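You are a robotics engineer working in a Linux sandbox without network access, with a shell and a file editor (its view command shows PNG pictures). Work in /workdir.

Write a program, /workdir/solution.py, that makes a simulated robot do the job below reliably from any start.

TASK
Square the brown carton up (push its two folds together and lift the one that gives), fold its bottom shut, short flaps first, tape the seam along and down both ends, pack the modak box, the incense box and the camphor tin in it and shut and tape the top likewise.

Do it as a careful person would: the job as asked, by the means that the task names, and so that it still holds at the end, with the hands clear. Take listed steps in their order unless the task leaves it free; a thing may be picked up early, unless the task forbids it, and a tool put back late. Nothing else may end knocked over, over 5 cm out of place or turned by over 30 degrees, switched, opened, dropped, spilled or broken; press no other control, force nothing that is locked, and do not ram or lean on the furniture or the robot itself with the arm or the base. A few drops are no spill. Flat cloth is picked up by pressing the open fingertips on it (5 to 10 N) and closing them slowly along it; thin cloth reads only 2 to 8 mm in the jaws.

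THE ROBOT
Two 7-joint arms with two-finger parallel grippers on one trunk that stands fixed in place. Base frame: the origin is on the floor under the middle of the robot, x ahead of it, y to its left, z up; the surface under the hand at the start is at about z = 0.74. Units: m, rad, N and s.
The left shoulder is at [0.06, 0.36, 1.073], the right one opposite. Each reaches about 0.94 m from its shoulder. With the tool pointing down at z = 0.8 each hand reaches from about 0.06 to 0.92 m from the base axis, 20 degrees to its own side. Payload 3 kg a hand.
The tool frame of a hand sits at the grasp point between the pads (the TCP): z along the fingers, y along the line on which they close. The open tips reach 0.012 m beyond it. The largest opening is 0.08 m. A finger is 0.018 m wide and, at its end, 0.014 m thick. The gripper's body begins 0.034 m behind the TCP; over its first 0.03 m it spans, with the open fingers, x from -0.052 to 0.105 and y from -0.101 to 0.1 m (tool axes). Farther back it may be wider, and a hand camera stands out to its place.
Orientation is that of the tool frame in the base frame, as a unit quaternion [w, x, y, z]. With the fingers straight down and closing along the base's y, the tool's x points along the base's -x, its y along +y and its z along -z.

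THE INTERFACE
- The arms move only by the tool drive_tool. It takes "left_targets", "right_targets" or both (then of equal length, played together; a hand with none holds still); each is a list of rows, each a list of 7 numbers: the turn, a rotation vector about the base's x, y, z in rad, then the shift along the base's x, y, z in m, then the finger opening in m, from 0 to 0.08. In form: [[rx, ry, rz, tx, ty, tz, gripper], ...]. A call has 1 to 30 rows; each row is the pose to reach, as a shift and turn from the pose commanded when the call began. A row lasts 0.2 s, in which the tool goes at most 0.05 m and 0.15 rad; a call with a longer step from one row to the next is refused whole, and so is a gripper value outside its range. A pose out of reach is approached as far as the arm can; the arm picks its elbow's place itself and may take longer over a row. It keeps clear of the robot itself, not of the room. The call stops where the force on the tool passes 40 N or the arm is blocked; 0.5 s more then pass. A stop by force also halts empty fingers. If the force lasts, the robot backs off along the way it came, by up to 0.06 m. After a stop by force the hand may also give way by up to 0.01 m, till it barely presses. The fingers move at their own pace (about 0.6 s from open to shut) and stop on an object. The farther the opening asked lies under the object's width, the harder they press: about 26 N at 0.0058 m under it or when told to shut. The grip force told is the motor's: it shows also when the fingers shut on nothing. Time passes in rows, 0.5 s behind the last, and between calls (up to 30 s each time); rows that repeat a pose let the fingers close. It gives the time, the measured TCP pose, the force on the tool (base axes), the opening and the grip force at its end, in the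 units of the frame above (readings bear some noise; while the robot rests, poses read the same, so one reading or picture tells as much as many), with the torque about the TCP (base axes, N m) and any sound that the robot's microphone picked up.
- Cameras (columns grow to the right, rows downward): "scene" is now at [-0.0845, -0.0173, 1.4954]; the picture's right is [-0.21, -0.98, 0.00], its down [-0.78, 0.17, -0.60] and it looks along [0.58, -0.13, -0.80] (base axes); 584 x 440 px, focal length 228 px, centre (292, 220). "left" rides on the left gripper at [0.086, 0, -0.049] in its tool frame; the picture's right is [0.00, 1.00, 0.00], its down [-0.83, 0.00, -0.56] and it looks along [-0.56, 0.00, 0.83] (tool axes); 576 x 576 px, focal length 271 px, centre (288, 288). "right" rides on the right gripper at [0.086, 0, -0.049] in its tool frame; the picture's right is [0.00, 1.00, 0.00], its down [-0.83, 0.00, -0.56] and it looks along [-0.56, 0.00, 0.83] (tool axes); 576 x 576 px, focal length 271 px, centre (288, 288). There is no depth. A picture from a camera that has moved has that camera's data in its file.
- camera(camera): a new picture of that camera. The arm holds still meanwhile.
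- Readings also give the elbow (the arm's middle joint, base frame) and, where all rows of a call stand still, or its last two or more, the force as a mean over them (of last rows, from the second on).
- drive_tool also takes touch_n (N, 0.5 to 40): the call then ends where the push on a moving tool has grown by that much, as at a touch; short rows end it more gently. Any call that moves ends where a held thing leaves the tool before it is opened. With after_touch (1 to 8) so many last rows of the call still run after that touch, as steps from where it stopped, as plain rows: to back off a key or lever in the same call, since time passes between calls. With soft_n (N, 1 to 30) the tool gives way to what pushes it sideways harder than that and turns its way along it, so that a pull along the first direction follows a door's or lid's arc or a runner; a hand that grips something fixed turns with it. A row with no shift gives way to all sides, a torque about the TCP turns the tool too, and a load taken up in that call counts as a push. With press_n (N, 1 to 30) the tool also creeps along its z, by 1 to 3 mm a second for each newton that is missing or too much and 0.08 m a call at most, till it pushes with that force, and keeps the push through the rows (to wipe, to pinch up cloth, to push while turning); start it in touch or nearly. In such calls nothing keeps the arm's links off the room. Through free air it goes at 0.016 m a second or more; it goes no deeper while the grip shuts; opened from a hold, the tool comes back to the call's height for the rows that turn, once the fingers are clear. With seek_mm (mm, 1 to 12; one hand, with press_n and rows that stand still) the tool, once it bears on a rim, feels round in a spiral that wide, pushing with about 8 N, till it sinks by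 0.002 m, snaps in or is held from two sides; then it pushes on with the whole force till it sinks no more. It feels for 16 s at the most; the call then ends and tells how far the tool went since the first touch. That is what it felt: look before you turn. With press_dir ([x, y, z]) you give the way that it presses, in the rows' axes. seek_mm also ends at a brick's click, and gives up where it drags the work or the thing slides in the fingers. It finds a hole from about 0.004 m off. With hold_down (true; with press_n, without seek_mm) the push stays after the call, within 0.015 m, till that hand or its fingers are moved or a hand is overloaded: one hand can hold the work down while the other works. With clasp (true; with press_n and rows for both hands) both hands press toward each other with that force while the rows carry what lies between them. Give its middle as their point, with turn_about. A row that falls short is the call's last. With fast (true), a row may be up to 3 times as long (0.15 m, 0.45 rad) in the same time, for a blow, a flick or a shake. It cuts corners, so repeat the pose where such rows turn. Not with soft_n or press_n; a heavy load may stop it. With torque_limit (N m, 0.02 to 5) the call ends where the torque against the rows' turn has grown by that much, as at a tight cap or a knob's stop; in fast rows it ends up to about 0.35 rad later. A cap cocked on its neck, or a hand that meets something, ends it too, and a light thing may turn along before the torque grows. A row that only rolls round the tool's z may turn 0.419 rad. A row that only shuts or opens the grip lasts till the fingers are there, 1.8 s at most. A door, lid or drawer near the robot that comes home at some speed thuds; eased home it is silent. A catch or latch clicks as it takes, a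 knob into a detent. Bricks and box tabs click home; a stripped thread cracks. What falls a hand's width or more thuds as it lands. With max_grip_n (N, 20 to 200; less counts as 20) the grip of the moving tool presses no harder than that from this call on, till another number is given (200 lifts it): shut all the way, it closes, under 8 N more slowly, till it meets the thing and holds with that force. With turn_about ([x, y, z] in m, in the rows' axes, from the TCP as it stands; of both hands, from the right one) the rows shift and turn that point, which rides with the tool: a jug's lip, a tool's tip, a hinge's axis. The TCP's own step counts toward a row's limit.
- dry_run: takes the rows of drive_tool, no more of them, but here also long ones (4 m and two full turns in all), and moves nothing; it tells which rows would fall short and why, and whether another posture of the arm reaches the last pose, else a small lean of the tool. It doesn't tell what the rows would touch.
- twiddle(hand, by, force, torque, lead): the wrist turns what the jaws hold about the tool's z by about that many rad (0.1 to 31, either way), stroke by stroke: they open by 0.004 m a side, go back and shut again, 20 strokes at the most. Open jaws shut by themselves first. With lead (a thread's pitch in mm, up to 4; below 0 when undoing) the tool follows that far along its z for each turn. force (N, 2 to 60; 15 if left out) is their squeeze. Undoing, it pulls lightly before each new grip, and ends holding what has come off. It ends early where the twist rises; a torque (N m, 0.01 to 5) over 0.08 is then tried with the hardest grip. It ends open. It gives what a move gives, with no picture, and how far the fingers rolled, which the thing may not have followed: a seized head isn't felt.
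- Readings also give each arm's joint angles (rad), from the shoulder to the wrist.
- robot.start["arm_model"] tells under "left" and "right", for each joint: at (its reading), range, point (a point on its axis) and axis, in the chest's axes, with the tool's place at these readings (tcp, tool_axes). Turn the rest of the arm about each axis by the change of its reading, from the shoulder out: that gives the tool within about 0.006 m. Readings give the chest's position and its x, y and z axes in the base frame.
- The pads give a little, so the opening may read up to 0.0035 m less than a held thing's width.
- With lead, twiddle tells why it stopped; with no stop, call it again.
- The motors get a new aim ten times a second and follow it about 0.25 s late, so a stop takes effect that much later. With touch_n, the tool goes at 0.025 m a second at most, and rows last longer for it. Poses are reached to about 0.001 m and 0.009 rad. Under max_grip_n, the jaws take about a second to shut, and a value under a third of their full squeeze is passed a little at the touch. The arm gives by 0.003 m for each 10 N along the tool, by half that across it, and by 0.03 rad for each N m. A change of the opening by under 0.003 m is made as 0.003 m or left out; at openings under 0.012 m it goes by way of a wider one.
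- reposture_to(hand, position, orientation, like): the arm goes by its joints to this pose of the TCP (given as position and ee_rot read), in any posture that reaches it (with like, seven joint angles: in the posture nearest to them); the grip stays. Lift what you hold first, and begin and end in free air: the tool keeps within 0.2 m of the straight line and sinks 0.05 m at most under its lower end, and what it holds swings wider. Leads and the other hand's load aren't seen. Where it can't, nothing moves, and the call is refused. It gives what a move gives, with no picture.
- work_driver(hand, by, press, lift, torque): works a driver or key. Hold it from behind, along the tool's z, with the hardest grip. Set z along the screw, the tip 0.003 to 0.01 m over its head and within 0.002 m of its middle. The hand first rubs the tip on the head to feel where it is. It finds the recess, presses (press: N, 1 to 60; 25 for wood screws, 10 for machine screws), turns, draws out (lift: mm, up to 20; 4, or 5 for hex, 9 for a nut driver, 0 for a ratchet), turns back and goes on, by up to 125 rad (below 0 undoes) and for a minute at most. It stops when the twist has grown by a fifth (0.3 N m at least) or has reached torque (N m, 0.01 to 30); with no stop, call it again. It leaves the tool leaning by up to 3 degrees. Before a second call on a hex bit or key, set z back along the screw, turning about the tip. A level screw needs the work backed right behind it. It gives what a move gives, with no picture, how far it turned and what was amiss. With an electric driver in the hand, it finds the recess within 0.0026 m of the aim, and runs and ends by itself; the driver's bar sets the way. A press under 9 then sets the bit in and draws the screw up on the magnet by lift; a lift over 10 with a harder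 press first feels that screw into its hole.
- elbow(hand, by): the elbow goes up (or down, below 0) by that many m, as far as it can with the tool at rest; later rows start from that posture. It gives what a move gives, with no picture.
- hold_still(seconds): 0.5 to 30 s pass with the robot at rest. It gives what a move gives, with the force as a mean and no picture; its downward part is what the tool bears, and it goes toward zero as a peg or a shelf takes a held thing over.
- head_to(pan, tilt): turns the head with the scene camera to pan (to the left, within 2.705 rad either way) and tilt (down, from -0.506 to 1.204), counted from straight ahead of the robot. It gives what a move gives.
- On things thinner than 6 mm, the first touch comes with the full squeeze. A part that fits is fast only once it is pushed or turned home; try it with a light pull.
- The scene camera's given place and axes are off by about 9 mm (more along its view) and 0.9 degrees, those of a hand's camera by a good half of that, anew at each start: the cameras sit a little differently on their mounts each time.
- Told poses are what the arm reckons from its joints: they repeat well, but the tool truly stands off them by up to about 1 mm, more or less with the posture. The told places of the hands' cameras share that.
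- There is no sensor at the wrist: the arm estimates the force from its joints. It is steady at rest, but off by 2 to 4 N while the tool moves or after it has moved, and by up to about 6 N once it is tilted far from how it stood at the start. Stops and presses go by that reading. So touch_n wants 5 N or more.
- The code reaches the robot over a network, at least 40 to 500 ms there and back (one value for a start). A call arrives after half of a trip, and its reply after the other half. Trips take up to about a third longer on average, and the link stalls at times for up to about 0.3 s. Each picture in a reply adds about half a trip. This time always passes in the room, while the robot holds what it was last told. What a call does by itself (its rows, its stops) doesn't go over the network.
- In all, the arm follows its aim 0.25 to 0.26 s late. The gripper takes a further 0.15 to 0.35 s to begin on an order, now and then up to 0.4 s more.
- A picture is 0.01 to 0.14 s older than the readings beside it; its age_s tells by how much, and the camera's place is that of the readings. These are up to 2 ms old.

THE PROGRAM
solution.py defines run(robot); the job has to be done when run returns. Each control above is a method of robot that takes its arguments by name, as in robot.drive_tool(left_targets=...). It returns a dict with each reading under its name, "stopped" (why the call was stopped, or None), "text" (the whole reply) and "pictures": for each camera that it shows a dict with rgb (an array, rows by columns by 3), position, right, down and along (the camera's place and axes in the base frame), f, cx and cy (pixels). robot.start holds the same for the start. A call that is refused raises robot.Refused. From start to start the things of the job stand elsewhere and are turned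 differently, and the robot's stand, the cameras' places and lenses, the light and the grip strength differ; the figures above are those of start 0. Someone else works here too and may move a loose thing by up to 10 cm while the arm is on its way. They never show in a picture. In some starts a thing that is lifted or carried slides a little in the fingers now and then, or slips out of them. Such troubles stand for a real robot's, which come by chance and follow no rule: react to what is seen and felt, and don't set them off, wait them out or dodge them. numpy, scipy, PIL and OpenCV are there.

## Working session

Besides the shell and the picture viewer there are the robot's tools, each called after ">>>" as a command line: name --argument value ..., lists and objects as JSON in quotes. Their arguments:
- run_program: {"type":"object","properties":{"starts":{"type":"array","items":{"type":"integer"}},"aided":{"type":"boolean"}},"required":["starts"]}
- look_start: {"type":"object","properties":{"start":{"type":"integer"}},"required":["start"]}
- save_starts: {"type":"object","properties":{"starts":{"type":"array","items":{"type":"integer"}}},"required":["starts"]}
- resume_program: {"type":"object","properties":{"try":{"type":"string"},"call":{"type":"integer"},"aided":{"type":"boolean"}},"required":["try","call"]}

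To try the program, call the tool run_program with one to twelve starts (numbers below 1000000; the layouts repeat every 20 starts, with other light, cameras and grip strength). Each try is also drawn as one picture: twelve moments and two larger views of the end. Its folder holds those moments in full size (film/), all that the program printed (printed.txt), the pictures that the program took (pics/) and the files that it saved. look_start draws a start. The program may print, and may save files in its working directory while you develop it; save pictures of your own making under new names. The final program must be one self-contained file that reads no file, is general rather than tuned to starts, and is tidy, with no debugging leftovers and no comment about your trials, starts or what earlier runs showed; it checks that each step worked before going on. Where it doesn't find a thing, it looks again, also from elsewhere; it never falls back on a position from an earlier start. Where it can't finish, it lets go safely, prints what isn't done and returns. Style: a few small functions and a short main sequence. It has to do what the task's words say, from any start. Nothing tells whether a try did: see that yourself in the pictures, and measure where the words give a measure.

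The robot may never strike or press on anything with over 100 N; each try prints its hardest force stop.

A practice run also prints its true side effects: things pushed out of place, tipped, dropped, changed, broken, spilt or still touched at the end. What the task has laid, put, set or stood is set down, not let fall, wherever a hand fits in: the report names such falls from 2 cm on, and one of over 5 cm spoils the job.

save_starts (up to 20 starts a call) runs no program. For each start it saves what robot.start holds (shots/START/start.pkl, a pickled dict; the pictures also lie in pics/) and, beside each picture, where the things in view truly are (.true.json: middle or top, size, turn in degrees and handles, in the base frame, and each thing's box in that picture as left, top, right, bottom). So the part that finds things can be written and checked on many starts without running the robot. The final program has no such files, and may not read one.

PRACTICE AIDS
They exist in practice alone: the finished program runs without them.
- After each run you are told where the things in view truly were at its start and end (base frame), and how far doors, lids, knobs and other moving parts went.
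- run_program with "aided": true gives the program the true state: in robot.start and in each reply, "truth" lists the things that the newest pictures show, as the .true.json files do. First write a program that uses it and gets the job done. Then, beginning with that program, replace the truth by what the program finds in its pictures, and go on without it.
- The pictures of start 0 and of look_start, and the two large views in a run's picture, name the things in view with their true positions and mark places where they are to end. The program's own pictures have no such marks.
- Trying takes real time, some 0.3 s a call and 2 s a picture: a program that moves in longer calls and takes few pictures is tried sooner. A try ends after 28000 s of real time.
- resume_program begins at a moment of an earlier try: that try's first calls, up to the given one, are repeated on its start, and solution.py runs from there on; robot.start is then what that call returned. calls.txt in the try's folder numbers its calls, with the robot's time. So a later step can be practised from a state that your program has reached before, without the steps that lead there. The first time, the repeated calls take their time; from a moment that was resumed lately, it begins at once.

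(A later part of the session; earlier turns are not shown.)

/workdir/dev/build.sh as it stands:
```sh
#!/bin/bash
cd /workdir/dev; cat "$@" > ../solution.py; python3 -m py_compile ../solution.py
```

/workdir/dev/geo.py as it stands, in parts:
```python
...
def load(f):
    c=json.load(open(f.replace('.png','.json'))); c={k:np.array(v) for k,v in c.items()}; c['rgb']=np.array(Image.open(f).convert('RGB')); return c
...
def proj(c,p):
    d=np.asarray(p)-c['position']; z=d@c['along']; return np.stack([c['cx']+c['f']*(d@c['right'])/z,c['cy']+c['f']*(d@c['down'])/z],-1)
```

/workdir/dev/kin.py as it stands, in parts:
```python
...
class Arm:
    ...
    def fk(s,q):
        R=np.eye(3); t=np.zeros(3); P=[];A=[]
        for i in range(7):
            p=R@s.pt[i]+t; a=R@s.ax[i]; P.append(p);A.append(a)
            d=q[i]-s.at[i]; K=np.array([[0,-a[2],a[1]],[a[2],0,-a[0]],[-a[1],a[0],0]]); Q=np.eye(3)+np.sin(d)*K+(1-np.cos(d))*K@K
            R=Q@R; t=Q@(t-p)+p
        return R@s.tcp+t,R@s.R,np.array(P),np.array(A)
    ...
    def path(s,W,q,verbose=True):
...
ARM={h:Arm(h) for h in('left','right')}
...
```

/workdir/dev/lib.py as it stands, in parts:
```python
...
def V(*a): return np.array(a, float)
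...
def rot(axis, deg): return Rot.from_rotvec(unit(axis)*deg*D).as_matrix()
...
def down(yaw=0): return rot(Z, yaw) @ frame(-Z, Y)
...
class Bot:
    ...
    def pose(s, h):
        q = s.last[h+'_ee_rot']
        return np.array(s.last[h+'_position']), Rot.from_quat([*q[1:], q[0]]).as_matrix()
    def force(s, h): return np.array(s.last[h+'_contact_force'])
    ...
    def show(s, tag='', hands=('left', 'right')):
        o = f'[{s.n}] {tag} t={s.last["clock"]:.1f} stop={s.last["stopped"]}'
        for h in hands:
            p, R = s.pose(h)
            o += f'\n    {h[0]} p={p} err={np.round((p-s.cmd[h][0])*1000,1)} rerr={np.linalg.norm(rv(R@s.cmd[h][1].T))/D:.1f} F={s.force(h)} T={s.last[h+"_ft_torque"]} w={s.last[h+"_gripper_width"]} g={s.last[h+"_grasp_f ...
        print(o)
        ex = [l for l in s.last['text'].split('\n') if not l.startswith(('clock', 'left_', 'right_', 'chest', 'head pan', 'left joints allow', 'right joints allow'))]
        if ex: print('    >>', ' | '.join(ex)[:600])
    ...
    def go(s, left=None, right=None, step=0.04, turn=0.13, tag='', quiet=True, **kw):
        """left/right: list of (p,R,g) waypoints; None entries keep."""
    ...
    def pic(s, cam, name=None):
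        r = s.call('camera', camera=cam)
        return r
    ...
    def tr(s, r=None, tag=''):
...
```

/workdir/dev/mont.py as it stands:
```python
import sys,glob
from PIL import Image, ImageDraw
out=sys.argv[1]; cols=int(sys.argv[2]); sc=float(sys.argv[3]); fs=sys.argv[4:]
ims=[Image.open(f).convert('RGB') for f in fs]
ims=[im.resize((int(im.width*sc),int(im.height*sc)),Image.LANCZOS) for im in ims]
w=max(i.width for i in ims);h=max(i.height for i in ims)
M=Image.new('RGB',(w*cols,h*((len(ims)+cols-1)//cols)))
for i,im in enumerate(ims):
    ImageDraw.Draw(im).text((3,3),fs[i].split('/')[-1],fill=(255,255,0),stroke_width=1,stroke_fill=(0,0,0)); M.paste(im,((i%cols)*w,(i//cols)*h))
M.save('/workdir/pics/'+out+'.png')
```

View /workdir/pics/a.png

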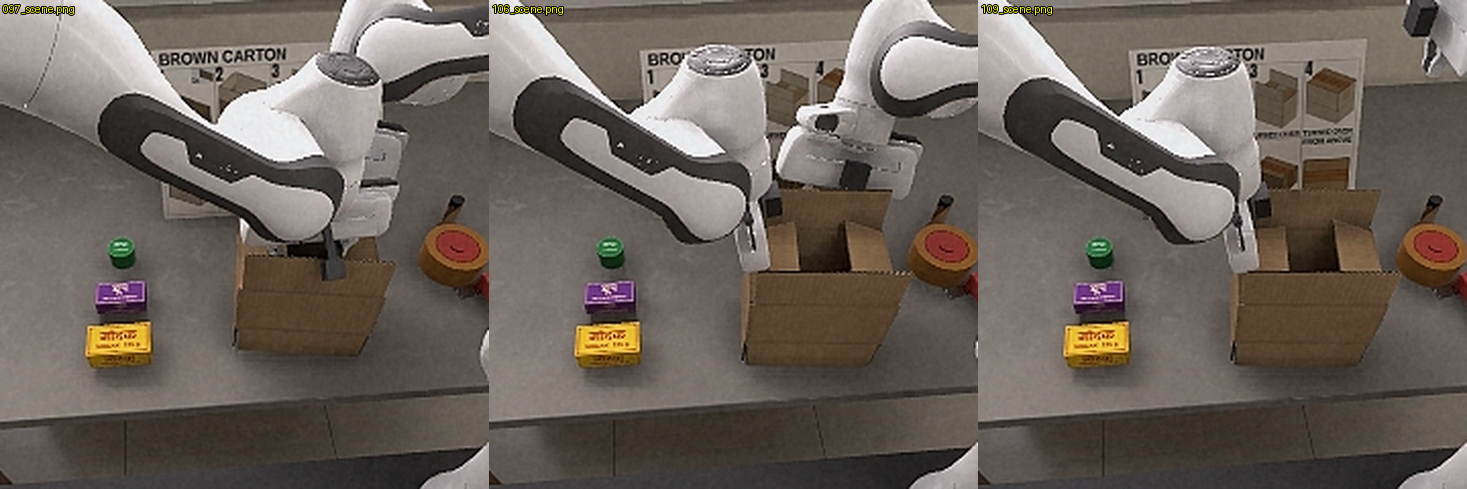

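```bash
cd /workdir/dev; cat > e9.py <<'E'
def run(robot):
    b = Bot(robot)
    def rep(t): print(t, 'FL', b.force('left'),'FR', b.force('right'),end=''); b.tr()
    C=V(.444,-.183,.907); Q=rot(Z,2.4)
    def P(x,y,h,R,g=None): return C+Q@V(x,y,h),Q@R,g
    A=down(0); B=rot(Y,35)@rot(X,15)@down(179)
    b.go(left=[(b.cmd['left'][0]+V(0,.02,.1),)],right=[(b.cmd['right'][0]+V(0,-.02,.1),),P(.1,-.2,.16,down(90)),P(.16,-.15,.16,B)])
    b.go(left=P(-.03,0,.14,A,.08))
    b.go(left=P(-.03,0,.008,A),step=.015); rep('hold')
    def arc(th,r):
        t=th*D; return .072-r*np.sin(t)+.016*np.cos(t), r*np.cos(t)+.015*np.sin(t)
    def to(L): return b.go(right=[P(arc(*a)[0],0,arc(*a)[1],B) for a in L],step=.01)
    b.go(right=[P(.12,0,.1,B),P(.11,0,.065,B)]); b.pic('right'); rep('at')
    for a in [(0,.06),(7,.06),(15,.06),(30,.055),(45,.05)]: to([a]); rep(a)
    b.pic('right');b.pic('scene')
E
./build.sh lib.py e9.py
```

```text
(no output)
```

>>> resume_program --try "015_start15" --call 62 --aided true

```text
start 15: the program ran to its end; ended at 176 s after 12 calls; force stops 0; side effects: prasad carton left bottom is still touched; prasad carton back bottom is still touched; prasad carton right bottom is still touched; picture: runs/019_start15/film.png
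truly, at the start (base frame, m): modak box middle [0.37, 0.11, 0.76], turned -90.0 degrees; brown carton inside top [0.417, -0.13, 0.813], turned -90.0 degrees; incense box middle [0.47, 0.11, 0.755], turned -90.0 degrees; camphor tin middle [0.57, 0.11, 0.757], turned -90.0 degrees; carton leaflet middle [0.76, -0.18, 0.873], turned -90.0 degrees; brown carton back top flap middle [0.543, -0.27, 0.751], turned to 0.0 degrees (shut 90.0, open 0.0); brown carton back wall middle [0.46, -0.27, 0.751], turned to 178.0 degrees (shut 90.0, open 0.0); brown carton front top flap middle [0.543, -0.13, 0.742], turned to 0.0 degrees (shut 90.0, open 0.0); red tape gun middle [0.47, -0.5, 0.769], turned 10.0 degrees; brown carton left top flap middle [0.539, -0.1, 0.748], turned to 0.0 degrees (shut 90.0, open 0.0); brown carton back bottom flap middle [0.376, -0.27, 0.751], turned to 0.0 degrees (shut 90.0, open 0.0); brown carton left wall middle [0.46, -0.1, 0.748], turned to 2.0 degrees (shut 90.0, open 0.0); brown carton front bottom flap middle [0.376, -0.13, 0.742], turned to 0.0 degrees (shut 90.0, open 0.0); brown carton left bottom flap middle [0.38, -0.1, 0.748], turned to 0.0 degrees (shut 90.0, open 0.0)
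truly, at the end (base frame, m): brown carton middle [0.359, -0.185, 0.859], turned -87.0 degrees; modak box middle [0.37, 0.11, 0.76], turned -90.0 degrees; brown carton inside top [0.43, -0.182, 0.901], turned -87.0 degrees; incense box middle [0.47, 0.11, 0.755], turned -90.0 degrees; camphor tin middle [0.57, 0.11, 0.757], turned -90.0 degrees; brown carton back bottom flap middle [0.484, -0.183, 0.938], turned to 30.8 degrees (shut 90.0, open 0.0); brown carton front bottom flap middle [0.359, -0.185, 0.943], turned to 1.0 degrees (shut 90.0, open 0.0); brown carton right bottom flap middle [0.435, -0.249, 0.902], turned to 91.8 degrees (shut 90.0, open 0.0); brown carton left bottom flap middle [0.427, -0.117, 0.902], turned to 91.7 degrees (shut 90.0, open 0.0); brown carton back wall middle [0.502, -0.182, 0.859], turned to 91.6 degrees (shut 90.0, open 0.0); brown carton right wall middle [0.435, -0.285, 0.859], turned to 88.4 degrees (shut 90.0, open 0.0); brown carton left wall middle [0.426, -0.082, 0.859], turned to 88.4 degrees (shut 90.0, open 0.0); brown carton front top flap middle [0.362, -0.185, 0.775], turned to 5.1 degrees (shut 90.0, open 0.0); brown carton back top flap middle [0.503, -0.182, 0.775], turned to -0.6 degrees (shut 90.0, open 0.0); brown carton left top flap middle [0.426, -0.081, 0.779], turned to -1.2 degrees (shut 90.0, open 0.0); carton leaflet middle [0.76, -0.18, 0.873], turned -90.0 degrees
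truly, parts that move: brown carton back top flap turns from 90 (shut) to 0 (open) degrees: 0 at the start, -0.6 to 1 on the way, -0.6 at the end; brown carton back wall turns from 90 (shut) to 0 (open) degrees: 178 at the start, 91.5 to 178 on the way, 91.6 at the end; brown carton front top flap turns from 90 (shut) to 0 (open) degrees: 0 at the start, 0 to 5.1 on the way, 5.1 at the end; brown carton left top flap turns from 90 (shut) to 0 (open) degrees: 0 at the start, -1.3 to 0 on the way, -1.2 at the end; brown carton back bottom flap turns from 90 (shut) to 0 (open) degrees: 0 at the start, -2.9 to 30.8 on the way, 30.8 at the end; brown carton left wall turns from 90 (shut) to 0 (open) degrees: 2 at the start, 2 to 88.5 on the way, 88.4 at the end; brown carton front bottom flap turns from 90 (shut) to 0 (open) degrees: 0 at the start, 0 to 1 on the way, 1 at the end; brown carton left bottom flap turns from 90 (shut) to 0 (open) degrees: 0 at the start, 0 to 92.9 on the way, 91.7 at the end
hold FL [ 0.  -0.8  4.6] FR [-0.9  1.2 -0.4]    TR  fbf=1 lbf=92 rbf=92 bbf=-3 bw=92 lw=88 rw=88 ftf=1 rtf=1 ltf=-1 | carton [0.372, -0.185, 0.859] y-87.0 t90 bwp [0.518, -0.282, 0.859] in [0.443, -0.181, 0.901]
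at FL [-0.5 -0.6  3.7] FR [-2.9  1.   0.5]    TR  bbf=-3 fbf=1 lbf=92 rbf=92 bw=92 lw=88 rw=88 ftf=1 rtf=1 ltf=-1 | carton [0.372, -0.185, 0.859] y-87.0 t90 bwp [0.518, -0.282, 0.859] in [0.443, -0.182, 0.901]
(0, 0.06) FL [-1.4  0.8  2.9] FR [0.3 0.6 0.5]    TR  bbf=-0 fbf=1 lbf=92 rbf=92 bw=92 lw=88 rw=88 ftf=1 rtf=1 btf=1 ltf=-1 | carton [0.371, -0.185, 0.859] y-87.0 t90 bwp [0.518, -0.281, 0.859] in [0.443, -0.181, 0.901]
(7, 0.06) FL [-2.8  1.5  3.5] FR [1.  0.6 0.4]    TR  bbf=6 fbf=1 lbf=92 rbf=92 bw=92 lw=88 rw=88 ftf=1 rtf=1 btf=1 ltf=-1 | carton [0.37, -0.185, 0.859] y-87.0 t90 bwp [0.517, -0.282, 0.86] in [0.442, -0.182, 0.902]
(15, 0.06) FL [-2.8 -0.1  3.2] FR [2.5 0.8 1.7]    TR  bbf=10 fbf=1 lbf=93 rbf=93 bw=92 lw=88 rw=88 ftf=2 btf=1 rtf=1 ltf=-1 | carton [0.367, -0.185, 0.859] y-87.0 t89 bwp [0.513, -0.282, 0.861]
(30, 0.055) FL [-2.7  0.   3.2] FR [2.4 1.3 6.4]    TR  bbf=16 fbf=1 rbf=92 lbf=92 bw=92 rw=88 lw=88 ftf=5 btf=-1 rtf=1 ltf=-1 | carton [0.359, -0.185, 0.859] y-87.0 t90 bwp [0.505, -0.282, 0.859]
(45, 0.05) FL [-3.1 -0.6  3.1] FR [ 2.2  0.1 10.3]    TR  bbf=31 fbf=1 rbf=92 lbf=92 bw=92 rw=88 lw=88 ftf=5 btf=-1 rtf=1 ltf=-1 | carton [0.359, -0.185, 0.859] y-87.0 t90 bwp [0.505, -0.282, 0.859]
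```

```bash
cd /workdir/dev; cat > e9.py <<'E'
def run(robot):
    b = Bot(robot)
    def rep(t): print(t, 'FL', b.force('left'),'FR', b.force('right'),end=''); b.tr()
    C=V(.444,-.183,.907); Q=rot(Z,2.4)
    def P(x,y,h,R,g=None): return C+Q@V(x,y,h)-Q@R@V(0,0,.012),Q@R,g   # fingertip
    A=rot(Y,5)@down(0); B=rot(Y,20)@rot(X,35)@down(179)
    b.go(left=[(b.cmd['left'][0]+V(0,.02,.1),)],right=[(b.cmd['right'][0]+V(0,-.02,.1),),P(.1,-.2,.16,down(90)),P(.14,-.15,.14,B)])
    b.go(left=P(-.03,0,.12,A,.08)); b.go(left=P(-.03,0,-.01,A),step=.015)
    b.go(left=P(-.03,0,-.04,A),step=.004,touch_n=14); rep('hold'); print(b.pose('left')[0]-C)
    def arc(th,r):
        t=th*D; return .072-r*np.sin(t)+.012*np.cos(t), r*np.cos(t)+.003*np.sin(t)
    def to(L): return b.go(right=[P(arc(*a)[0],-.07,arc(*a)[1],B) for a in L],step=.01)
    b.go(right=[P(.11,-.07,.1,B),P(.10,-.07,.055,B)])
    to([(0,.055),(15,.052),(35,.048)]); rep(35)
    b.go(left=P(-.035,0,-.002,A),step=.01)
    to([(45,.045),(60,.04)]); rep(60)
    b.go(left=[P(-.035,.02,.03,A),P(-.035,.05,.09,A),P(-.04,.12,.12,A)]); rep('left off')
    to([(75,.037),(88,.035)]); rep(88)
    b.go(right=P(.037,-.07,-.01,B),step=.003,touch_n=14); rep('press'); print(b.pose('right')[0]-C)
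    A2=rot(X,-15)@down(-90); y=.04
    b.go(left=[P(-.04,.12,.12,A2),P(-.05,y,.1,A2),P(-.05,y,.055,A2)])
    def arc2(th,r):
        t=th*D; return P(-.072+r*np.sin(t)-.002*np.cos(t)+.04,y,r*np.cos(t)+.003*np.sin(t),A2)
    b.go(left=[arc2(*a) for a in [(0,.055),(15,.051),(30,.046),(45,.04)]],step=.01); rep('45')
    b.go(left=[arc2(*a) for a in [(60,.036),(75,.033),(88,.032)]],step=.01); rep('88'); b.pic('scene')
    b.go(right=[P(.05,-.08,.06,B),P(.1,-.2,.2,down(90))]); rep('off'); b.pic('scene')
    b.go(left=P(0,y,.09,A2),step=.015); rep('free'); b.pic('scene')
E
./build.sh lib.py e9.py
```

```text
(no output)
```

>>> resume_program --try "015_start15" --call 62 --aided true

```text
start 15: the program ran to its end; ended at 197 s after 19 calls; force stops 0; side effects: none; picture: runs/020_start15/film.png
truly, at the start (base frame, m): modak box middle [0.37, 0.11, 0.76], turned -90.0 degrees; brown carton inside top [0.417, -0.13, 0.813], turned -90.0 degrees; incense box middle [0.47, 0.11, 0.755], turned -90.0 degrees; camphor tin middle [0.57, 0.11, 0.757], turned -90.0 degrees; carton leaflet middle [0.76, -0.18, 0.873], turned -90.0 degrees; brown carton back top flap middle [0.543, -0.27, 0.751], turned to 0.0 degrees (shut 90.0, open 0.0); brown carton back wall middle [0.46, -0.27, 0.751], turned to 178.0 degrees (shut 90.0, open 0.0); brown carton front top flap middle [0.543, -0.13, 0.742], turned to 0.0 degrees (shut 90.0, open 0.0); red tape gun middle [0.47, -0.5, 0.769], turned 10.0 degrees; brown carton left top flap middle [0.539, -0.1, 0.748], turned to 0.0 degrees (shut 90.0, open 0.0); brown carton back bottom flap middle [0.376, -0.27, 0.751], turned to 0.0 degrees (shut 90.0, open 0.0); brown carton left wall middle [0.46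, -0.1, 0.748], turned to 2.0 degrees (shut 90.0, open 0.0); brown carton front bottom flap middle [0.376, -0.13, 0.742], turned to 0.0 degrees (shut 90.0, open 0.0); brown carton left bottom flap middle [0.38, -0.1, 0.748], turned to 0.0 degrees (shut 90.0, open 0.0)
truly, at the end (base frame, m): brown carton middle [0.378, -0.181, 0.859], turned -92.0 degrees; modak box middle [0.37, 0.11, 0.76], turned -90.0 degrees; incense box middle [0.47, 0.11, 0.755], turned -90.0 degrees; camphor tin middle [0.57, 0.11, 0.757], turned -90.0 degrees; brown carton front bottom flap middle [0.402, -0.182, 0.933], turned to 43.1 degrees (shut 90.0, open 0.0); brown carton back bottom flap middle [0.493, -0.183, 0.929], turned to 52.0 degrees (shut 90.0, open 0.0); brown carton left bottom flap middle [0.452, -0.116, 0.905], turned to 87.3 degrees (shut 90.0, open 0.0); brown carton right bottom flap middle [0.447, -0.249, 0.905], turned to 86.5 degrees (shut 90.0, open 0.0); brown carton left wall middle [0.453, -0.081, 0.859], turned to 90.4 degrees (shut 90.0, open 0.0); brown carton back wall middle [0.521, -0.184, 0.859], turned to 89.6 degrees (shut 90.0, open 0.0); brown carton right wall middle [0.447, -0.284, 0.859], turned to 90.4 degrees (shut 90.0, open 0.0); brown carton left top flap middle [0.453, -0.08, 0.779], turned to -1.2 degrees (shut 90.0, open 0.0); brown carton front top flap middle [0.379, -0.181, 0.775], turned to 1.5 degrees (shut 90.0, open 0.0); brown carton back top flap middle [0.521, -0.184, 0.775], turned to 0.5 degrees (shut 90.0, open 0.0); brown carton right top flap middle [0.447, -0.283, 0.779], turned to 1.2 degrees (shut 90.0, open 0.0); carton leaflet middle [0.76, -0.18, 0.873], turned -90.0 degrees
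truly, parts that move: brown carton back top flap turns from 90 (shut) to 0 (open) degrees: 0 at the start, 0 to 0.5 on the way, 0.5 at the end; brown carton back wall turns from 90 (shut) to 0 (open) degrees: 178 at the start, 87.4 to 178 on the way, 89.6 at the end; brown carton front top flap turns from 90 (shut) to 0 (open) degrees: 0 at the start, 0 to 5 on the way, 1.5 at the end; brown carton left top flap turns from 90 (shut) to 0 (open) degrees: 0 at the start, -1.3 to 0 on the way, -1.2 at the end; brown carton back bottom flap turns from 90 (shut) to 0 (open) degrees: 0 at the start, -2.9 to 90.3 on the way, 52 at the end; brown carton left wall turns from 90 (shut) to 0 (open) degrees: 2 at the start, 2 to 92.6 on the way, 90.4 at the end; brown carton front bottom flap turns from 90 (shut) to 0 (open) degrees: 0 at the start, 0 to 77.9 on the way, 43.1 at the end; brown carton left bottom flap turns from 90 (shut) to 0 (open) degrees: 0 at the start, 0 to 116.8 on the way, 87.3 at the end
hold FL [ 0.2 -0.7  3.7] FR [-2.3  1.  -0.1]    TR  fbf=1 rbf=117 lbf=117 bw=92 rw=88 lw=88 bbf=-3 ftf=1 rtf=1 ltf=-1 | carton [0.371, -0.185, 0.859] y-87.0 t90 bwp [0.518, -0.282, 0.859] in [0.443, -0.181, 0.901]
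[-0.0291 -0.0022 -0.0132]
35 FL [-3.5 -0.1  5.1] FR [1.3 1.7 9.8]    TR  fbf=1 rbf=117 lbf=117 bbf=33 bw=92 rw=88 lw=88 ftf=3 rtf=1 ltf=-1 | carton [0.37, -0.185, 0.859] y-87.0 t90 bwp [0.516, -0.282, 0.859] in [0.441, -0.181, 0.901]
60 FL [-1.4  1.4  2.4] FR [-0.5  1.8  6.9]    TR  fbf=1 rbf=93 lbf=93 bbf=63 rw=91 bw=89 lw=91 ftf=2 rtf=1 ltf=-1 | carton [0.375, -0.184, 0.859] y-90.0 t90 bwp [0.517, -0.282, 0.859] in [0.447, -0.185, 0.901]
left off FL [-1.9 -1.3  0.3] FR [-1.1  1.4  4.7]    TR  rbf=88 bbf=64 rw=90 bw=90 fbf=1 lbf=88 rtf=1 lw=90 ftf=2 ltf=-1 | carton [0.375, -0.184, 0.859] y-90.0 t90 bwp [0.517, -0.282, 0.859] in [0.447, -0.183, 0.901]
88 FL [-2.1 -1.2  0.7] FR [-1.4  3.1 14. ]    TR  rbf=90 bbf=90 rw=90 bw=90 fbf=1 lbf=90 rtf=1 lw=90 ftf=2 ltf=-1 | carton [0.374, -0.184, 0.859] y-90.0 t90 bwp [0.516, -0.282, 0.859] in [0.445, -0.183, 0.901]
press FL [ 0.6 -0.5 -0.8] FR [-2.1  2.6 11. ]    TR  rbf=90 bbf=90 rw=90 bw=90 fbf=1 lbf=90 rtf=1 lw=90 ftf=2 ltf=-1 | carton [0.374, -0.184, 0.86] y-89.0 t90 bwp [0.517, -0.283, 0.859] in [0.446, -0.184, 0.902]
[ 0.0452 -0.0756  0.0188]
45 FL [-7.8  1.   9.6] FR [4.6 1.5 9.3]    TR  rbf=90 lbf=90 fbf=20 bbf=90 rw=93 bw=87 lw=93 rtf=1 ltf=-1 ftf=1 | carton [0.382, -0.182, 0.859] y-94.0 t90 bwp [0.516, -0.285, 0.859] in [0.453, -0.187, 0.901]
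88 FL [ 1.3 -1.9 14.6] FR [-2.3  1.8 10.7]    TR  lbf=90 rbf=90 fbf=75 bbf=90 rw=93 lw=93 bw=87 rtf=1 ltf=-1 ftf=3 | carton [0.38, -0.182, 0.859] y-94.0 t90 bwp [0.514, -0.285, 0.859] in [0.451, -0.187, 0.901]
off FL [ 0.6 -2.4 14.5] FR [-0.8  1.6 -1. ]    TR  lbf=90 fbf=78 bbf=84 lw=92 rbf=89 bw=88 ltf=-1 rw=92 ftf=3 rtf=1 | carton [0.379, -0.182, 0.859] y-94.0 t90 bwp [0.514, -0.285, 0.859] in [0.45, -0.187, 0.901]
free FL [-0.9 -0.5  0.2] FR [-1.1  1.1 -1.2]    TR  fbf=43 bbf=52 lbf=87 rbf=86 lw=90 bw=90 rw=90 ltf=-1 ftf=2 rtf=1 | carton [0.378, -0.181, 0.859] y-92.0 t90 bwp [0.517, -0.284, 0.859] in [0.449, -0.183, 0.901]
```

```bash
cd /workdir/dev; cat > k2.py <<'E'
from kin import *
print(ARM['right'].rng.T, ARM['left'].rng.T)
q0=[-0.138,-0.278,-0.199,2.567,-0.072,0.85,-0.283]
def test(t,flip,Tdeg,c,top,verbose=False):
    Rg=rot(Y,-t)@np.diag([-1,1,-1.])@rot(Z,flip); T=rot(Z,Tdeg)@X
    def P(s,h,be):
        u=-Z*np.cos(be*D)-T*np.sin(be*D); v=-T*np.cos(be*D)+Z*np.sin(be*D); G=np.column_stack([u,v,np.cross(u,v)])
        return V(*c,top)+T*s+Z*h-.196*u+.035*v, G@Rg
    G0=rot(Z,10); W=[(V(.45,-.45,1.0),down(10+flip/2)),(V(.42,-.526,.9),G0@Rg),(V(.42,-.526,.769),G0@Rg),(V(.42,-.526,1.05),G0@Rg)]
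    W+=[P(0,.1,0),P(-.13,0,-25),P(-.112,-.055,-25),P(-.112,.012,-20),P(.1,.012,10),P(.112,0,55),P(.112,-.055,55),P(.112,-.055,25)]
    o=ARM['right'].path(W,q0,verbose)
    return ' '.join('%.2f'%m if e<.004 else 'XXXX' for q,e,m in o[2:])
if __name__=='__main__':
  for t,flip in((0,0),(25,0),(25,180),(50,180),(25,-180),(50,-180)):
    for Td in(-90,-115,90):
        print(t,flip,Td,test(t,flip,Td,(.45,-.18),.909))
E
python3 k2.py
```

```text
[[-2.8623 -1.7279 -2.8623  0.1047 -2.8623 -0.576  -3.6477]
 [ 2.8623  1.7279  2.8623  3.0369  2.8623  3.1241  2.0769]] [[-2.8623 -1.7279 -2.8623  0.1047 -2.8623 -0.576  -3.6477]
 [ 2.8623  1.7279  2.8623  3.0369  2.8623  3.1241  2.0769]]
0 0 -90 0.30 0.30 0.37 0.43 0.69 0.63 0.49 0.51 0.68 0.62
0 0 -115 0.30 0.30 0.56 0.58 0.71 0.73 0.70 0.71 0.91 0.82
0 0 90 0.30 0.30 0.14 XXXX XXXX XXXX XXXX 0.37 0.70 0.44
25 0 -90 0.09 0.13 0.29 0.75 0.86 0.78 0.83 0.81 0.92 0.95
25 0 -115 0.09 0.13 0.29 0.57 0.76 0.79 0.98 0.77 0.74 0.74
25 0 90 0.09 0.13 0.05 0.18 0.16 0.16 0.11 0.49 0.91 0.56
25 180 -90 0.31 0.22 0.35 XXXX XXXX XXXX XXXX 0.38 0.33 0.43
25 180 -115 0.31 0.22 0.35 XXXX XXXX XXXX 0.17 0.51 0.49 0.57
25 180 90 0.31 0.22 XXXX XXXX XXXX XXXX 0.00 XXXX XXXX XXXX
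50 180 -90 XXXX XXXX XXXX XXXX XXXX XXXX XXXX XXXX XXXX XXXX
50 180 -115 XXXX XXXX XXXX XXXX XXXX XXXX XXXX XXXX XXXX XXXX
50 180 90 XXXX XXXX XXXX XXXX XXXX 0.00 XXXX XXXX XXXX XXXX
25 -180 -90 0.31 0.21 0.00 XXXX XXXX XXXX XXXX 0.26 0.41 0.32
25 -180 -115 0.31 0.21 XXXX XXXX XXXX XXXX XXXX 0.09 0.49 0.26
25 -180 90 0.31 0.21 0.11 XXXX XXXX XXXX XXXX XXXX XXXX XXXX
50 -180 -90 0.25 0.14 XXXX XXXX XXXX XXXX XXXX 0.11 0.49 0.13
50 -180 -115 0.25 0.14 XXXX XXXX XXXX XXXX XXXX 0.01 0.36 0.00
50 -180 90 0.25 0.14 0.11 0.14 0.13 0.14 0.12 0.59 0.62 0.63
```

```bash
cd /workdir/dev; tail -1 ../runs/020_start15/calls.txt; cat > e10.py <<'E'
def run(robot):
    b = Bot(robot)
    def rep(t): print(t, 'FL', b.force('left'),'FR', b.force('right'),[l[:90] for l in b.last['text'].split('\n') if 'sound' in l or 'heard' in l],end=''); b.tr()
    C=V(.449,-.183,.909); Q=rot(Z,-2)
    def P(x,y,h,R,g=None): return C+Q@V(x,y,h)-Q@R@V(0,0,.012),Q@R,g   # fingertip
    u0=rot(Z,10)@X; pg=V(.381,-.533,.769)+.04*u0
    b.go(right=[(pg+V(0,0,.2),down(10),.06),(pg+V(0,0,.06),)]); b.go(right=(pg,),step=.015); b.go(right=(None,None,0.)); b.go(right=(pg+V(0,0,.3),))
    A2=down(-90)
    b.go(left=P(0,-.075,.08,A2,.08)); b.go(left=P(0,-.075,.0,A2),step=.01); rep('hold'); b.go(left=P(0,-.075,-.005,A2),step=.01); rep('hold')
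    T=-Q@Y
    def G(s,h,be):
        u=-Z*np.cos(be*D)-T*np.sin(be*D); v=-T*np.cos(be*D)+Z*np.sin(be*D); M=np.column_stack([-u,v,-np.cross(u,v)])
        return C+T*s+Z*h-.195*u+.034*v, M
    b.go(left=P(0,-.075,.09,A2),step=.02); b.go(left=P(-.1,.15,.12,A2))
    b.go(right=[(V(.5,-.45,1.2),),G(.05,.13,0),G(-.15,.1,-25)]); b.show()
    b.go(right=[G(-.15,-.05,-25)]);
    b.go(left=[P(-.15,.0,.14,A2),P(-.03,-.075,.1,A2),P(0,-.075,.08,A2)]); b.show()
    b.go(left=P(0,-.075,-.005,A2),step=.01); rep('hold'); b.pic('scene'); b.pic('left')
E
./build.sh lib.py e10.py
```

```text
81 196.7 s camera
```

>>> resume_program --try "020_start15" --call 81 --aided true

```text
start 15: the program ran to its end; ended at 230 s after 15 calls; force stops 3, the hardest at 59 N; side effects: tape gun is still touched; picture: runs/021_start15/film.png
truly, at the start (base frame, m): modak box middle [0.37, 0.11, 0.76], turned -90.0 degrees; brown carton inside top [0.417, -0.13, 0.813], turned -90.0 degrees; incense box middle [0.47, 0.11, 0.755], turned -90.0 degrees; camphor tin middle [0.57, 0.11, 0.757], turned -90.0 degrees; carton leaflet middle [0.76, -0.18, 0.873], turned -90.0 degrees; brown carton back top flap middle [0.543, -0.27, 0.751], turned to 0.0 degrees (shut 90.0, open 0.0); brown carton back wall middle [0.46, -0.27, 0.751], turned to 178.0 degrees (shut 90.0, open 0.0); brown carton front top flap middle [0.543, -0.13, 0.742], turned to 0.0 degrees (shut 90.0, open 0.0); red tape gun middle [0.47, -0.5, 0.769], turned 10.0 degrees; brown carton left top flap middle [0.539, -0.1, 0.748], turned to 0.0 degrees (shut 90.0, open 0.0); brown carton back bottom flap middle [0.376, -0.27, 0.751], turned to 0.0 degrees (shut 90.0, open 0.0); brown carton left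 wall middle [0.46, -0.1, 0.748], turned to 2.0 degrees (shut 90.0, open 0.0); brown carton front bottom flap middle [0.376, -0.13, 0.742], turned to 0.0 degrees (shut 90.0, open 0.0); brown carton left bottom flap middle [0.38, -0.1, 0.748], turned to 0.0 degrees (shut 90.0, open 0.0)
truly, at the end (base frame, m): brown carton middle [0.383, -0.181, 0.865], turned -91.0 degrees; modak box middle [0.37, 0.11, 0.76], turned -90.0 degrees; incense box middle [0.47, 0.11, 0.755], turned -90.0 degrees; camphor tin middle [0.57, 0.11, 0.757], turned -90.0 degrees; red tape gun middle [0.465, -0.1, 1.065], turned -83.0 degrees; brown carton front bottom flap middle [0.411, -0.181, 0.937], turned to 45.8 degrees (shut 90.0, open 0.0); brown carton left bottom flap middle [0.458, -0.116, 0.908], turned to 87.8 degrees (shut 90.0, open 0.0); brown carton left wall middle [0.457, -0.081, 0.862], turned to 89.6 degrees (shut 90.0, open 0.0); brown carton back bottom flap middle [0.497, -0.184, 0.923], turned to 65.2 degrees (shut 90.0, open 0.0); brown carton right bottom flap middle [0.455, -0.249, 0.907], turned to 88.1 degrees (shut 90.0, open 0.0); brown carton left top flap middle [0.453, -0.08, 0.782], turned to -1.2 degrees (shut 90.0, open 0.0); brown carton back wall middle [0.526, -0.184, 0.859], turned to 90.4 degrees (shut 90.0, open 0.0); brown carton front top flap middle [0.38, -0.181, 0.782], turned to 1.5 degrees (shut 90.0, open 0.0); carton leaflet middle [0.76, -0.18, 0.873], turned -90.0 degrees
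truly, parts that move: brown carton back top flap turns from 90 (shut) to 0 (open) degrees: 0 at the start, 0 to 0 on the way, 0 at the end; brown carton back wall turns from 90 (shut) to 0 (open) degrees: 178 at the start, 87.4 to 178 on the way, 90.4 at the end; brown carton front top flap turns from 90 (shut) to 0 (open) degrees: 0 at the start, 0 to 5 on the way, 1.5 at the end; brown carton left top flap turns from 90 (shut) to 0 (open) degrees: 0 at the start, -1.3 to 0 on the way, -1.2 at the end; brown carton back bottom flap turns from 90 (shut) to 0 (open) degrees: 0 at the start, -2.9 to 90.3 on the way, 65.2 at the end; brown carton left wall turns from 90 (shut) to 0 (open) degrees: 2 at the start, 2 to 92.6 on the way, 89.6 at the end; brown carton front bottom flap turns from 90 (shut) to 0 (open) degrees: 0 at the start, 0 to 84.8 on the way, 45.8 at the end; brown carton left bottom flap turns from 90 (shut) to 0 (open) degrees: 0 at the start, 0 to 116.8 on the way, 87.8 at the end
nd on the other arm); the commanded pose is now the measured one
[12]  t=226.9 stop=stopped in row 3 (left hand): the force on the tool passed its limit at 55 N (the readings are from after the stop) (hand on the other arm); the commanded pose is now the measured one
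    l p=[ 0.3506 -0.0441  1.0356] err=[-95.8 213.9  34.6] rerr=13.2 F=[ 1.9  5.5 -1.1] T=[-0.51, 0.03, 0.03] w=0.0794 g=0.1 q=[ 0.08 -0.2   0.83  2.33  0.3   0.91 -0.7 ]
    >> left hand out of reach, approached as far as the arm can: row 3 (row 3: the arm would meet the other arm; short by 0.014 m and 0.0 rad) | stops so far: 3, the hardest at 59 N | stopped in row 3 (left hand): the force on the tool passed its limit at 55 N (the readings are from after the stop) (hand on the other arm); the commanded pose is now the measured one
[12]  t=226.9 stop=stopped in row 3 (left hand): the force on the tool passed its limit at 55 N (the readings are from after the stop) (hand on the other arm); the commanded pose is now the measured one
    l p=[ 0.3506 -0.0441  1.0356] err=[0. 0. 0.] rerr=0.0 F=[ 1.9  5.5 -1.1] T=[-0.51, 0.03, 0.03] w=0.0794 g=0.1 q=[ 0.08 -0.2   0.83  2.33  0.3   0.91 -0.7 ]
    r p=[ 0.4558 -0.0816  1.1318] err=[ -1.4 -15.    1.2] rerr=4.1 F=[-2.1  2.9 -4.3] T=[0.01, 0.24, -0.06] w=0.022 g=36.8 q=[ 0.44  0.68 -0.11  1.27  0.76  2.68  0.94]
    >> left hand out of reach, approached as far as the arm can: row 3 (row 3: the arm would meet the other arm; short by 0.014 m and 0.0 rad) | stops so far: 3, the hardest at 59 N | stopped in row 3 (left hand): the force on the tool passed its limit at 55 N (the readings are from after the stop) (hand on the other arm); the commanded pose is now the measured one
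[13]  t=228.8 stop=stopped in row 5 (left hand): the force on the tool passed its limit at 48 N (the readings are from after the stop) (hand on the other arm); the commanded pose is now the measured one
    l p=[ 0.3663 -0.0681  1.0226] err=[-80.1 189.9 106.6] rerr=15.6 F=[-0.4 -0.9  0.3] T=[-0.07, -0.06, 0.07] w=0.0794 g=0.1 q=[ 0.05 -0.12  0.88  2.33  0.19  0.76 -0.57]
    >> stops so far: 4, the hardest at 59 N | stopped in row 5 (left hand): the force on the tool passed its limit at 48 N (the readings are from after the stop) (hand on the other arm); the commanded pose is now the measured one
hold FL [-0.4 -0.9  0.3] FR [-0.2  0.8 -3.9] []    TR  fbf=46 lbf=88 lw=90 bbf=66 rbf=88 ltf=-1 bw=90 ftf=2 rw=90 rtf=1 | carton [0.384, -0.181, 0.866] y-91.0 t93 bwp [0.523, -0.284, 0.859]
```

```bash
cd /workdir/dev; head -c 3000 ../runs/021_start15/printed.txt | cut -c1-250; python3 mont.py a 2 1 $(ls ../runs/021_start15/pics/*.png | tail -2)
```

```text
hold FL [-0.6 -0.6 14.2] FR [-0.6  1.1 -4.9] []    TR  rbf=89 rw=90 fbf=77 bbf=78 bw=90 lbf=89 rtf=1 ftf=1 lw=90 ltf=-1 | carton [0.378, -0.181, 0.859] y-91.0 t90 bwp [0.518, -0.285, 0.859]
hold FL [-1.   0.6 15.1] FR [-0.2  1.3 -4.8] []    TR  rbf=89 rw=90 fbf=85 bbf=85 bw=90 lbf=89 rtf=1 ftf=1 lw=90 ltf=-1 | carton [0.378, -0.181, 0.859] y-91.0 t90 bwp [0.517, -0.285, 0.859]
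[10]  t=223.0 stop=stopped in row 20 (right hand): the arm was blocked; the commanded pose is now the measured one
    r p=[ 0.4494 -0.2022  1.2322] err=[  -8.8 -282.3   60.8] rerr=25.5 F=[-2.1  0.9 -4.9] T=[-0.14, 0.11, -0.1] w=0.022 g=36.9 q=[ 0.5   0.47 -0.42  1.34  0.6   2.87  0.39]
    >> the right forearm leant on something, up to 10 N | stops so far: 1 | stopped in row 20 (right hand): the arm was blocked; the commanded pose is now the measured one
[10]  t=223.0 stop=stopped in row 20 (right hand): the arm was blocked; the commanded pose is now the measured one
    l p=[ 0.3549 -0.0304  1.0418] err=[ 0.6 -0.8  0.8] rerr=0.2 F=[-0.8 -2.   0.7] T=[0.21, -0.04, -0.02] w=0.0794 g=0.1 q=[ 0.07 -0.21  0.83  2.31  0.18  0.99 -0.82]
    r p=[ 0.4494 -0.2022  1.2322] err=[0. 0. 0.] rerr=0.0 F=[-2.1  0.9 -4.9] T=[-0.14, 0.11, -0.1] w=0.022 g=36.9 q=[ 0.5   0.47 -0.42  1.34  0.6   2.87  0.39]
    >> the right forearm leant on something, up to 10 N | stops so far: 1 | stopped in row 20 (right hand): the arm was blocked; the commanded pose is now the measured one
[11]  t=225.6 stop=stopped in row 6 (left hand): the force on the tool passed its limit at 59 N (the readings are from after the stop) (hand on the other arm); the commanded pose is now the measured one
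    r p=[ 0.4572 -0.0666  1.1306] err=[  -1.  -146.7  109.2] rerr=10.3 F=[-1.3  1.7 -5.1] T=[-0.47, 0.32, 0.01] w=0.0224 g=36.7 q=[ 0.44  0.67 -0.11  1.29  0.82  2.63  0.94]
    >> stops so far: 2, the hardest at 59 N | stopped in row 6 (left hand): the force on the tool passed its limit at 59 N (the readings are from after the stop) (hand on the other arm); the commanded pose is now the measured one
[12]  t=226.9 stop=stopped in row 3 (left hand): the force on the tool passed its limit at 55 N (the readings are from after the stop) (hand on the other arm); the commanded pose is now the measured one
    l p=[ 0.3506 -0.0441  1.0356] err=[-95.8 213.9  34.6] rerr=13.2 F=[ 1.9  5.5 -1.1] T=[-0.51, 0.03, 0.03] w=0.0794 g=0.1 q=[ 0.08 -0.2   0.83  2.33  0.3   0.91 -0.7 ]
    >> left hand out of reach, approached as far as the arm can: row 3 (row 3: the arm would meet the other arm; short by 0.014 m and 0.0 rad) | stops so far: 3, the hardest at 59 N | stopped in row 3 (left hand): the force on the tool passed its lim
[12]  t=226.9 stop=stopped in row 3 (left hand): the force on the tool passed its limit at 55 N (the readings are from after the stop) (hand on the other arm); the commanded pose is now the measured
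```

View /workdir/pics/a.png

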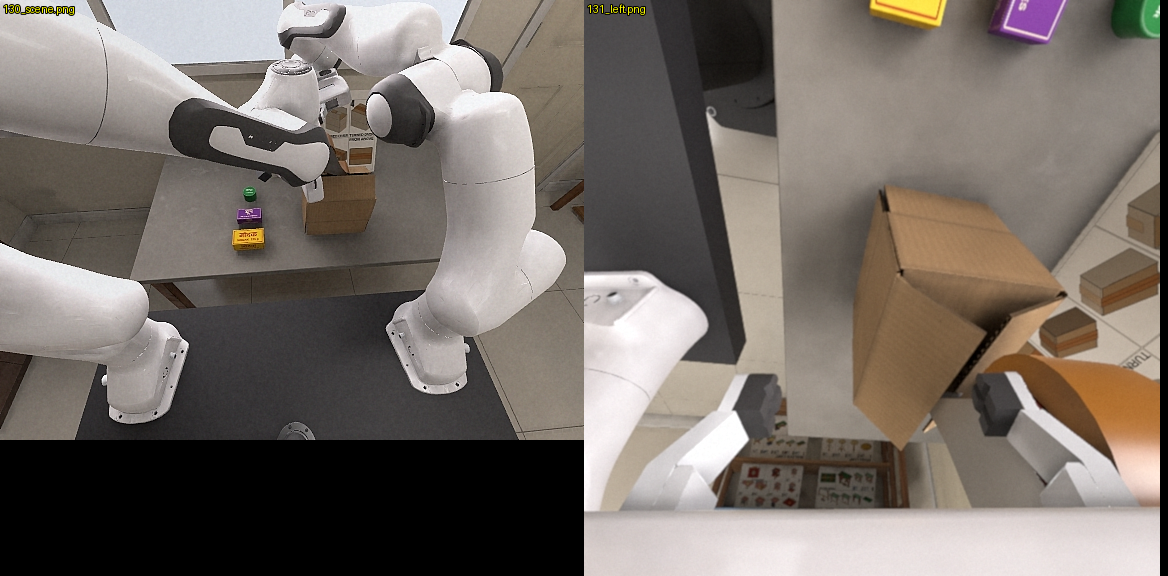

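```bash
cd /workdir/dev; cat >> kin.py <<'E'
E
cat > caps.py <<'E'
from kin import *
def caps(h,q,gun=None):
    p,R,P,A=ARM[h].fk(q); sg=SG[h]
    S=P[1]; W=P[5]; a3=A[2]*np.sign(A[2]@(P[3]-S)); a5=A[4]*np.sign(A[4]@(W-P[3])); z=R[:,2]; y=R[:,1]; x=R[:,0]
    F=p-z*.2104
    C={'base':(V(S[0],S[1],.78),S,.07),'sh':(S-.06*A[1],S+.06*A[1],.065),'up':(S,S+.3*a3,.06),'elb':(P[3]-.06*A[3],P[3]+.06*A[3],.06),
       'fa':(W-.37*a5,W-.21*a5,.06),'fb':(W-.2*a5+.06*sg*A[5],W+.085*sg*A[5],.04),'l6':(W-.01*sg*A[5],W+.07*sg*A[5],.052),'l67':(W,F,.05),
       'l7':(F-.045*z,F+.085*z,.047),'hand':(p-.066*z-.072*y,p-.066*z+.072*y,.032),'fing':(p-.03*z,p,.018),'cam':(p+.093*x-.066*z,p+.03*x-.095*z,.016),'con':(p-.036*x-.065*z,p-.036*x-.066*z,.022)}
    if gun is not None:
        u,v,w=(R@gun).T
        C['handle']=(p-.08*u,p+.03*u,.022); C['roll']=(p+.082*u+.027*v,p+.083*u+.027*v,.06); C['nose']=(p+.13*u-.02*v,p+.19*u-.033*v,.025)
    return C
SG={'left':1,'right':1}
def segd(a,b,c,d):
    t=np.linspace(0,1,9)[:,None]; P=a+(b-a)*t; e=d-c; s=np.clip((P-c)@e/(e@e),0,1)[:,None]
    return np.linalg.norm(P-c-s*e,axis=1).min()
def clear(C1,C2):
    return min((segd(a,b,c,d)-r-s,n,m) for n,(a,b,r) in C1.items() for m,(c,d,s) in C2.items())
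def selfclear(C):
    return clear({k:v for k,v in C.items() if k in('base','sh','up')},{k:v for k,v in C.items() if k in('l6','l7','hand','cam','handle','roll','nose','fb')})
def draw(c,Cs,im):
    import cv2
    from geo import proj
    for C in Cs:
        for n,(a,b,r) in C.items():
            for t in np.linspace(0,1,4):
                P=a+(b-a)*t; z=(P-c['position'])@c['along']
                if z>.05: cv2.circle(im,tuple(int(k*2) for k in proj(c,P)),int(2*c['f']*r/z),(255,0,0) if n!='fb' else (0,0,255),1)
if __name__=='__main__':
    from geo import *
    import cv2
    c=load('/workdir/runs/021_start15/pics/130_scene.png'); im=cv2.resize(c['rgb'],None,fx=2,fy=2)
    ql=[0.05,-0.12,0.88,2.33,0.19,0.76,-0.57]; qr=[0.44,0.67,-0.11,1.29,0.82,2.63,0.94]
    print(ARM['left'].fk(ql)[2],ARM['left'].fk(ql)[3])
    draw(c,[caps('left',ql),caps('right',qr)],im); Image.fromarray(im).save('/workdir/pics/a.png'); print(clear(caps('left',ql),caps('right',qr)))
E
python3 caps.py
```

```text
[[ 0.06    0.3601  1.073 ]
 [ 0.06    0.3601  1.073 ]
 [ 0.0222  0.3619  1.3867]
 [ 0.0712  0.2958  1.393 ]
 [ 0.2946  0.0259  1.2156]
 [ 0.2946  0.0259  1.2156]
 [ 0.3608 -0.0508  1.1211]] [[ 0.      0.     -1.    ]
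 [ 0.0499  0.9988  0.    ]
 [ 0.1196 -0.006  -0.9928]
 [ 0.7961  0.5981  0.0923]
 [-0.5127  0.5854  0.628 ]
 [ 0.721   0.6907 -0.0552]
 [-0.0506  0.1319  0.99  ]]
(np.float64(0.007380080784092347), 'hand', 'fing')
```

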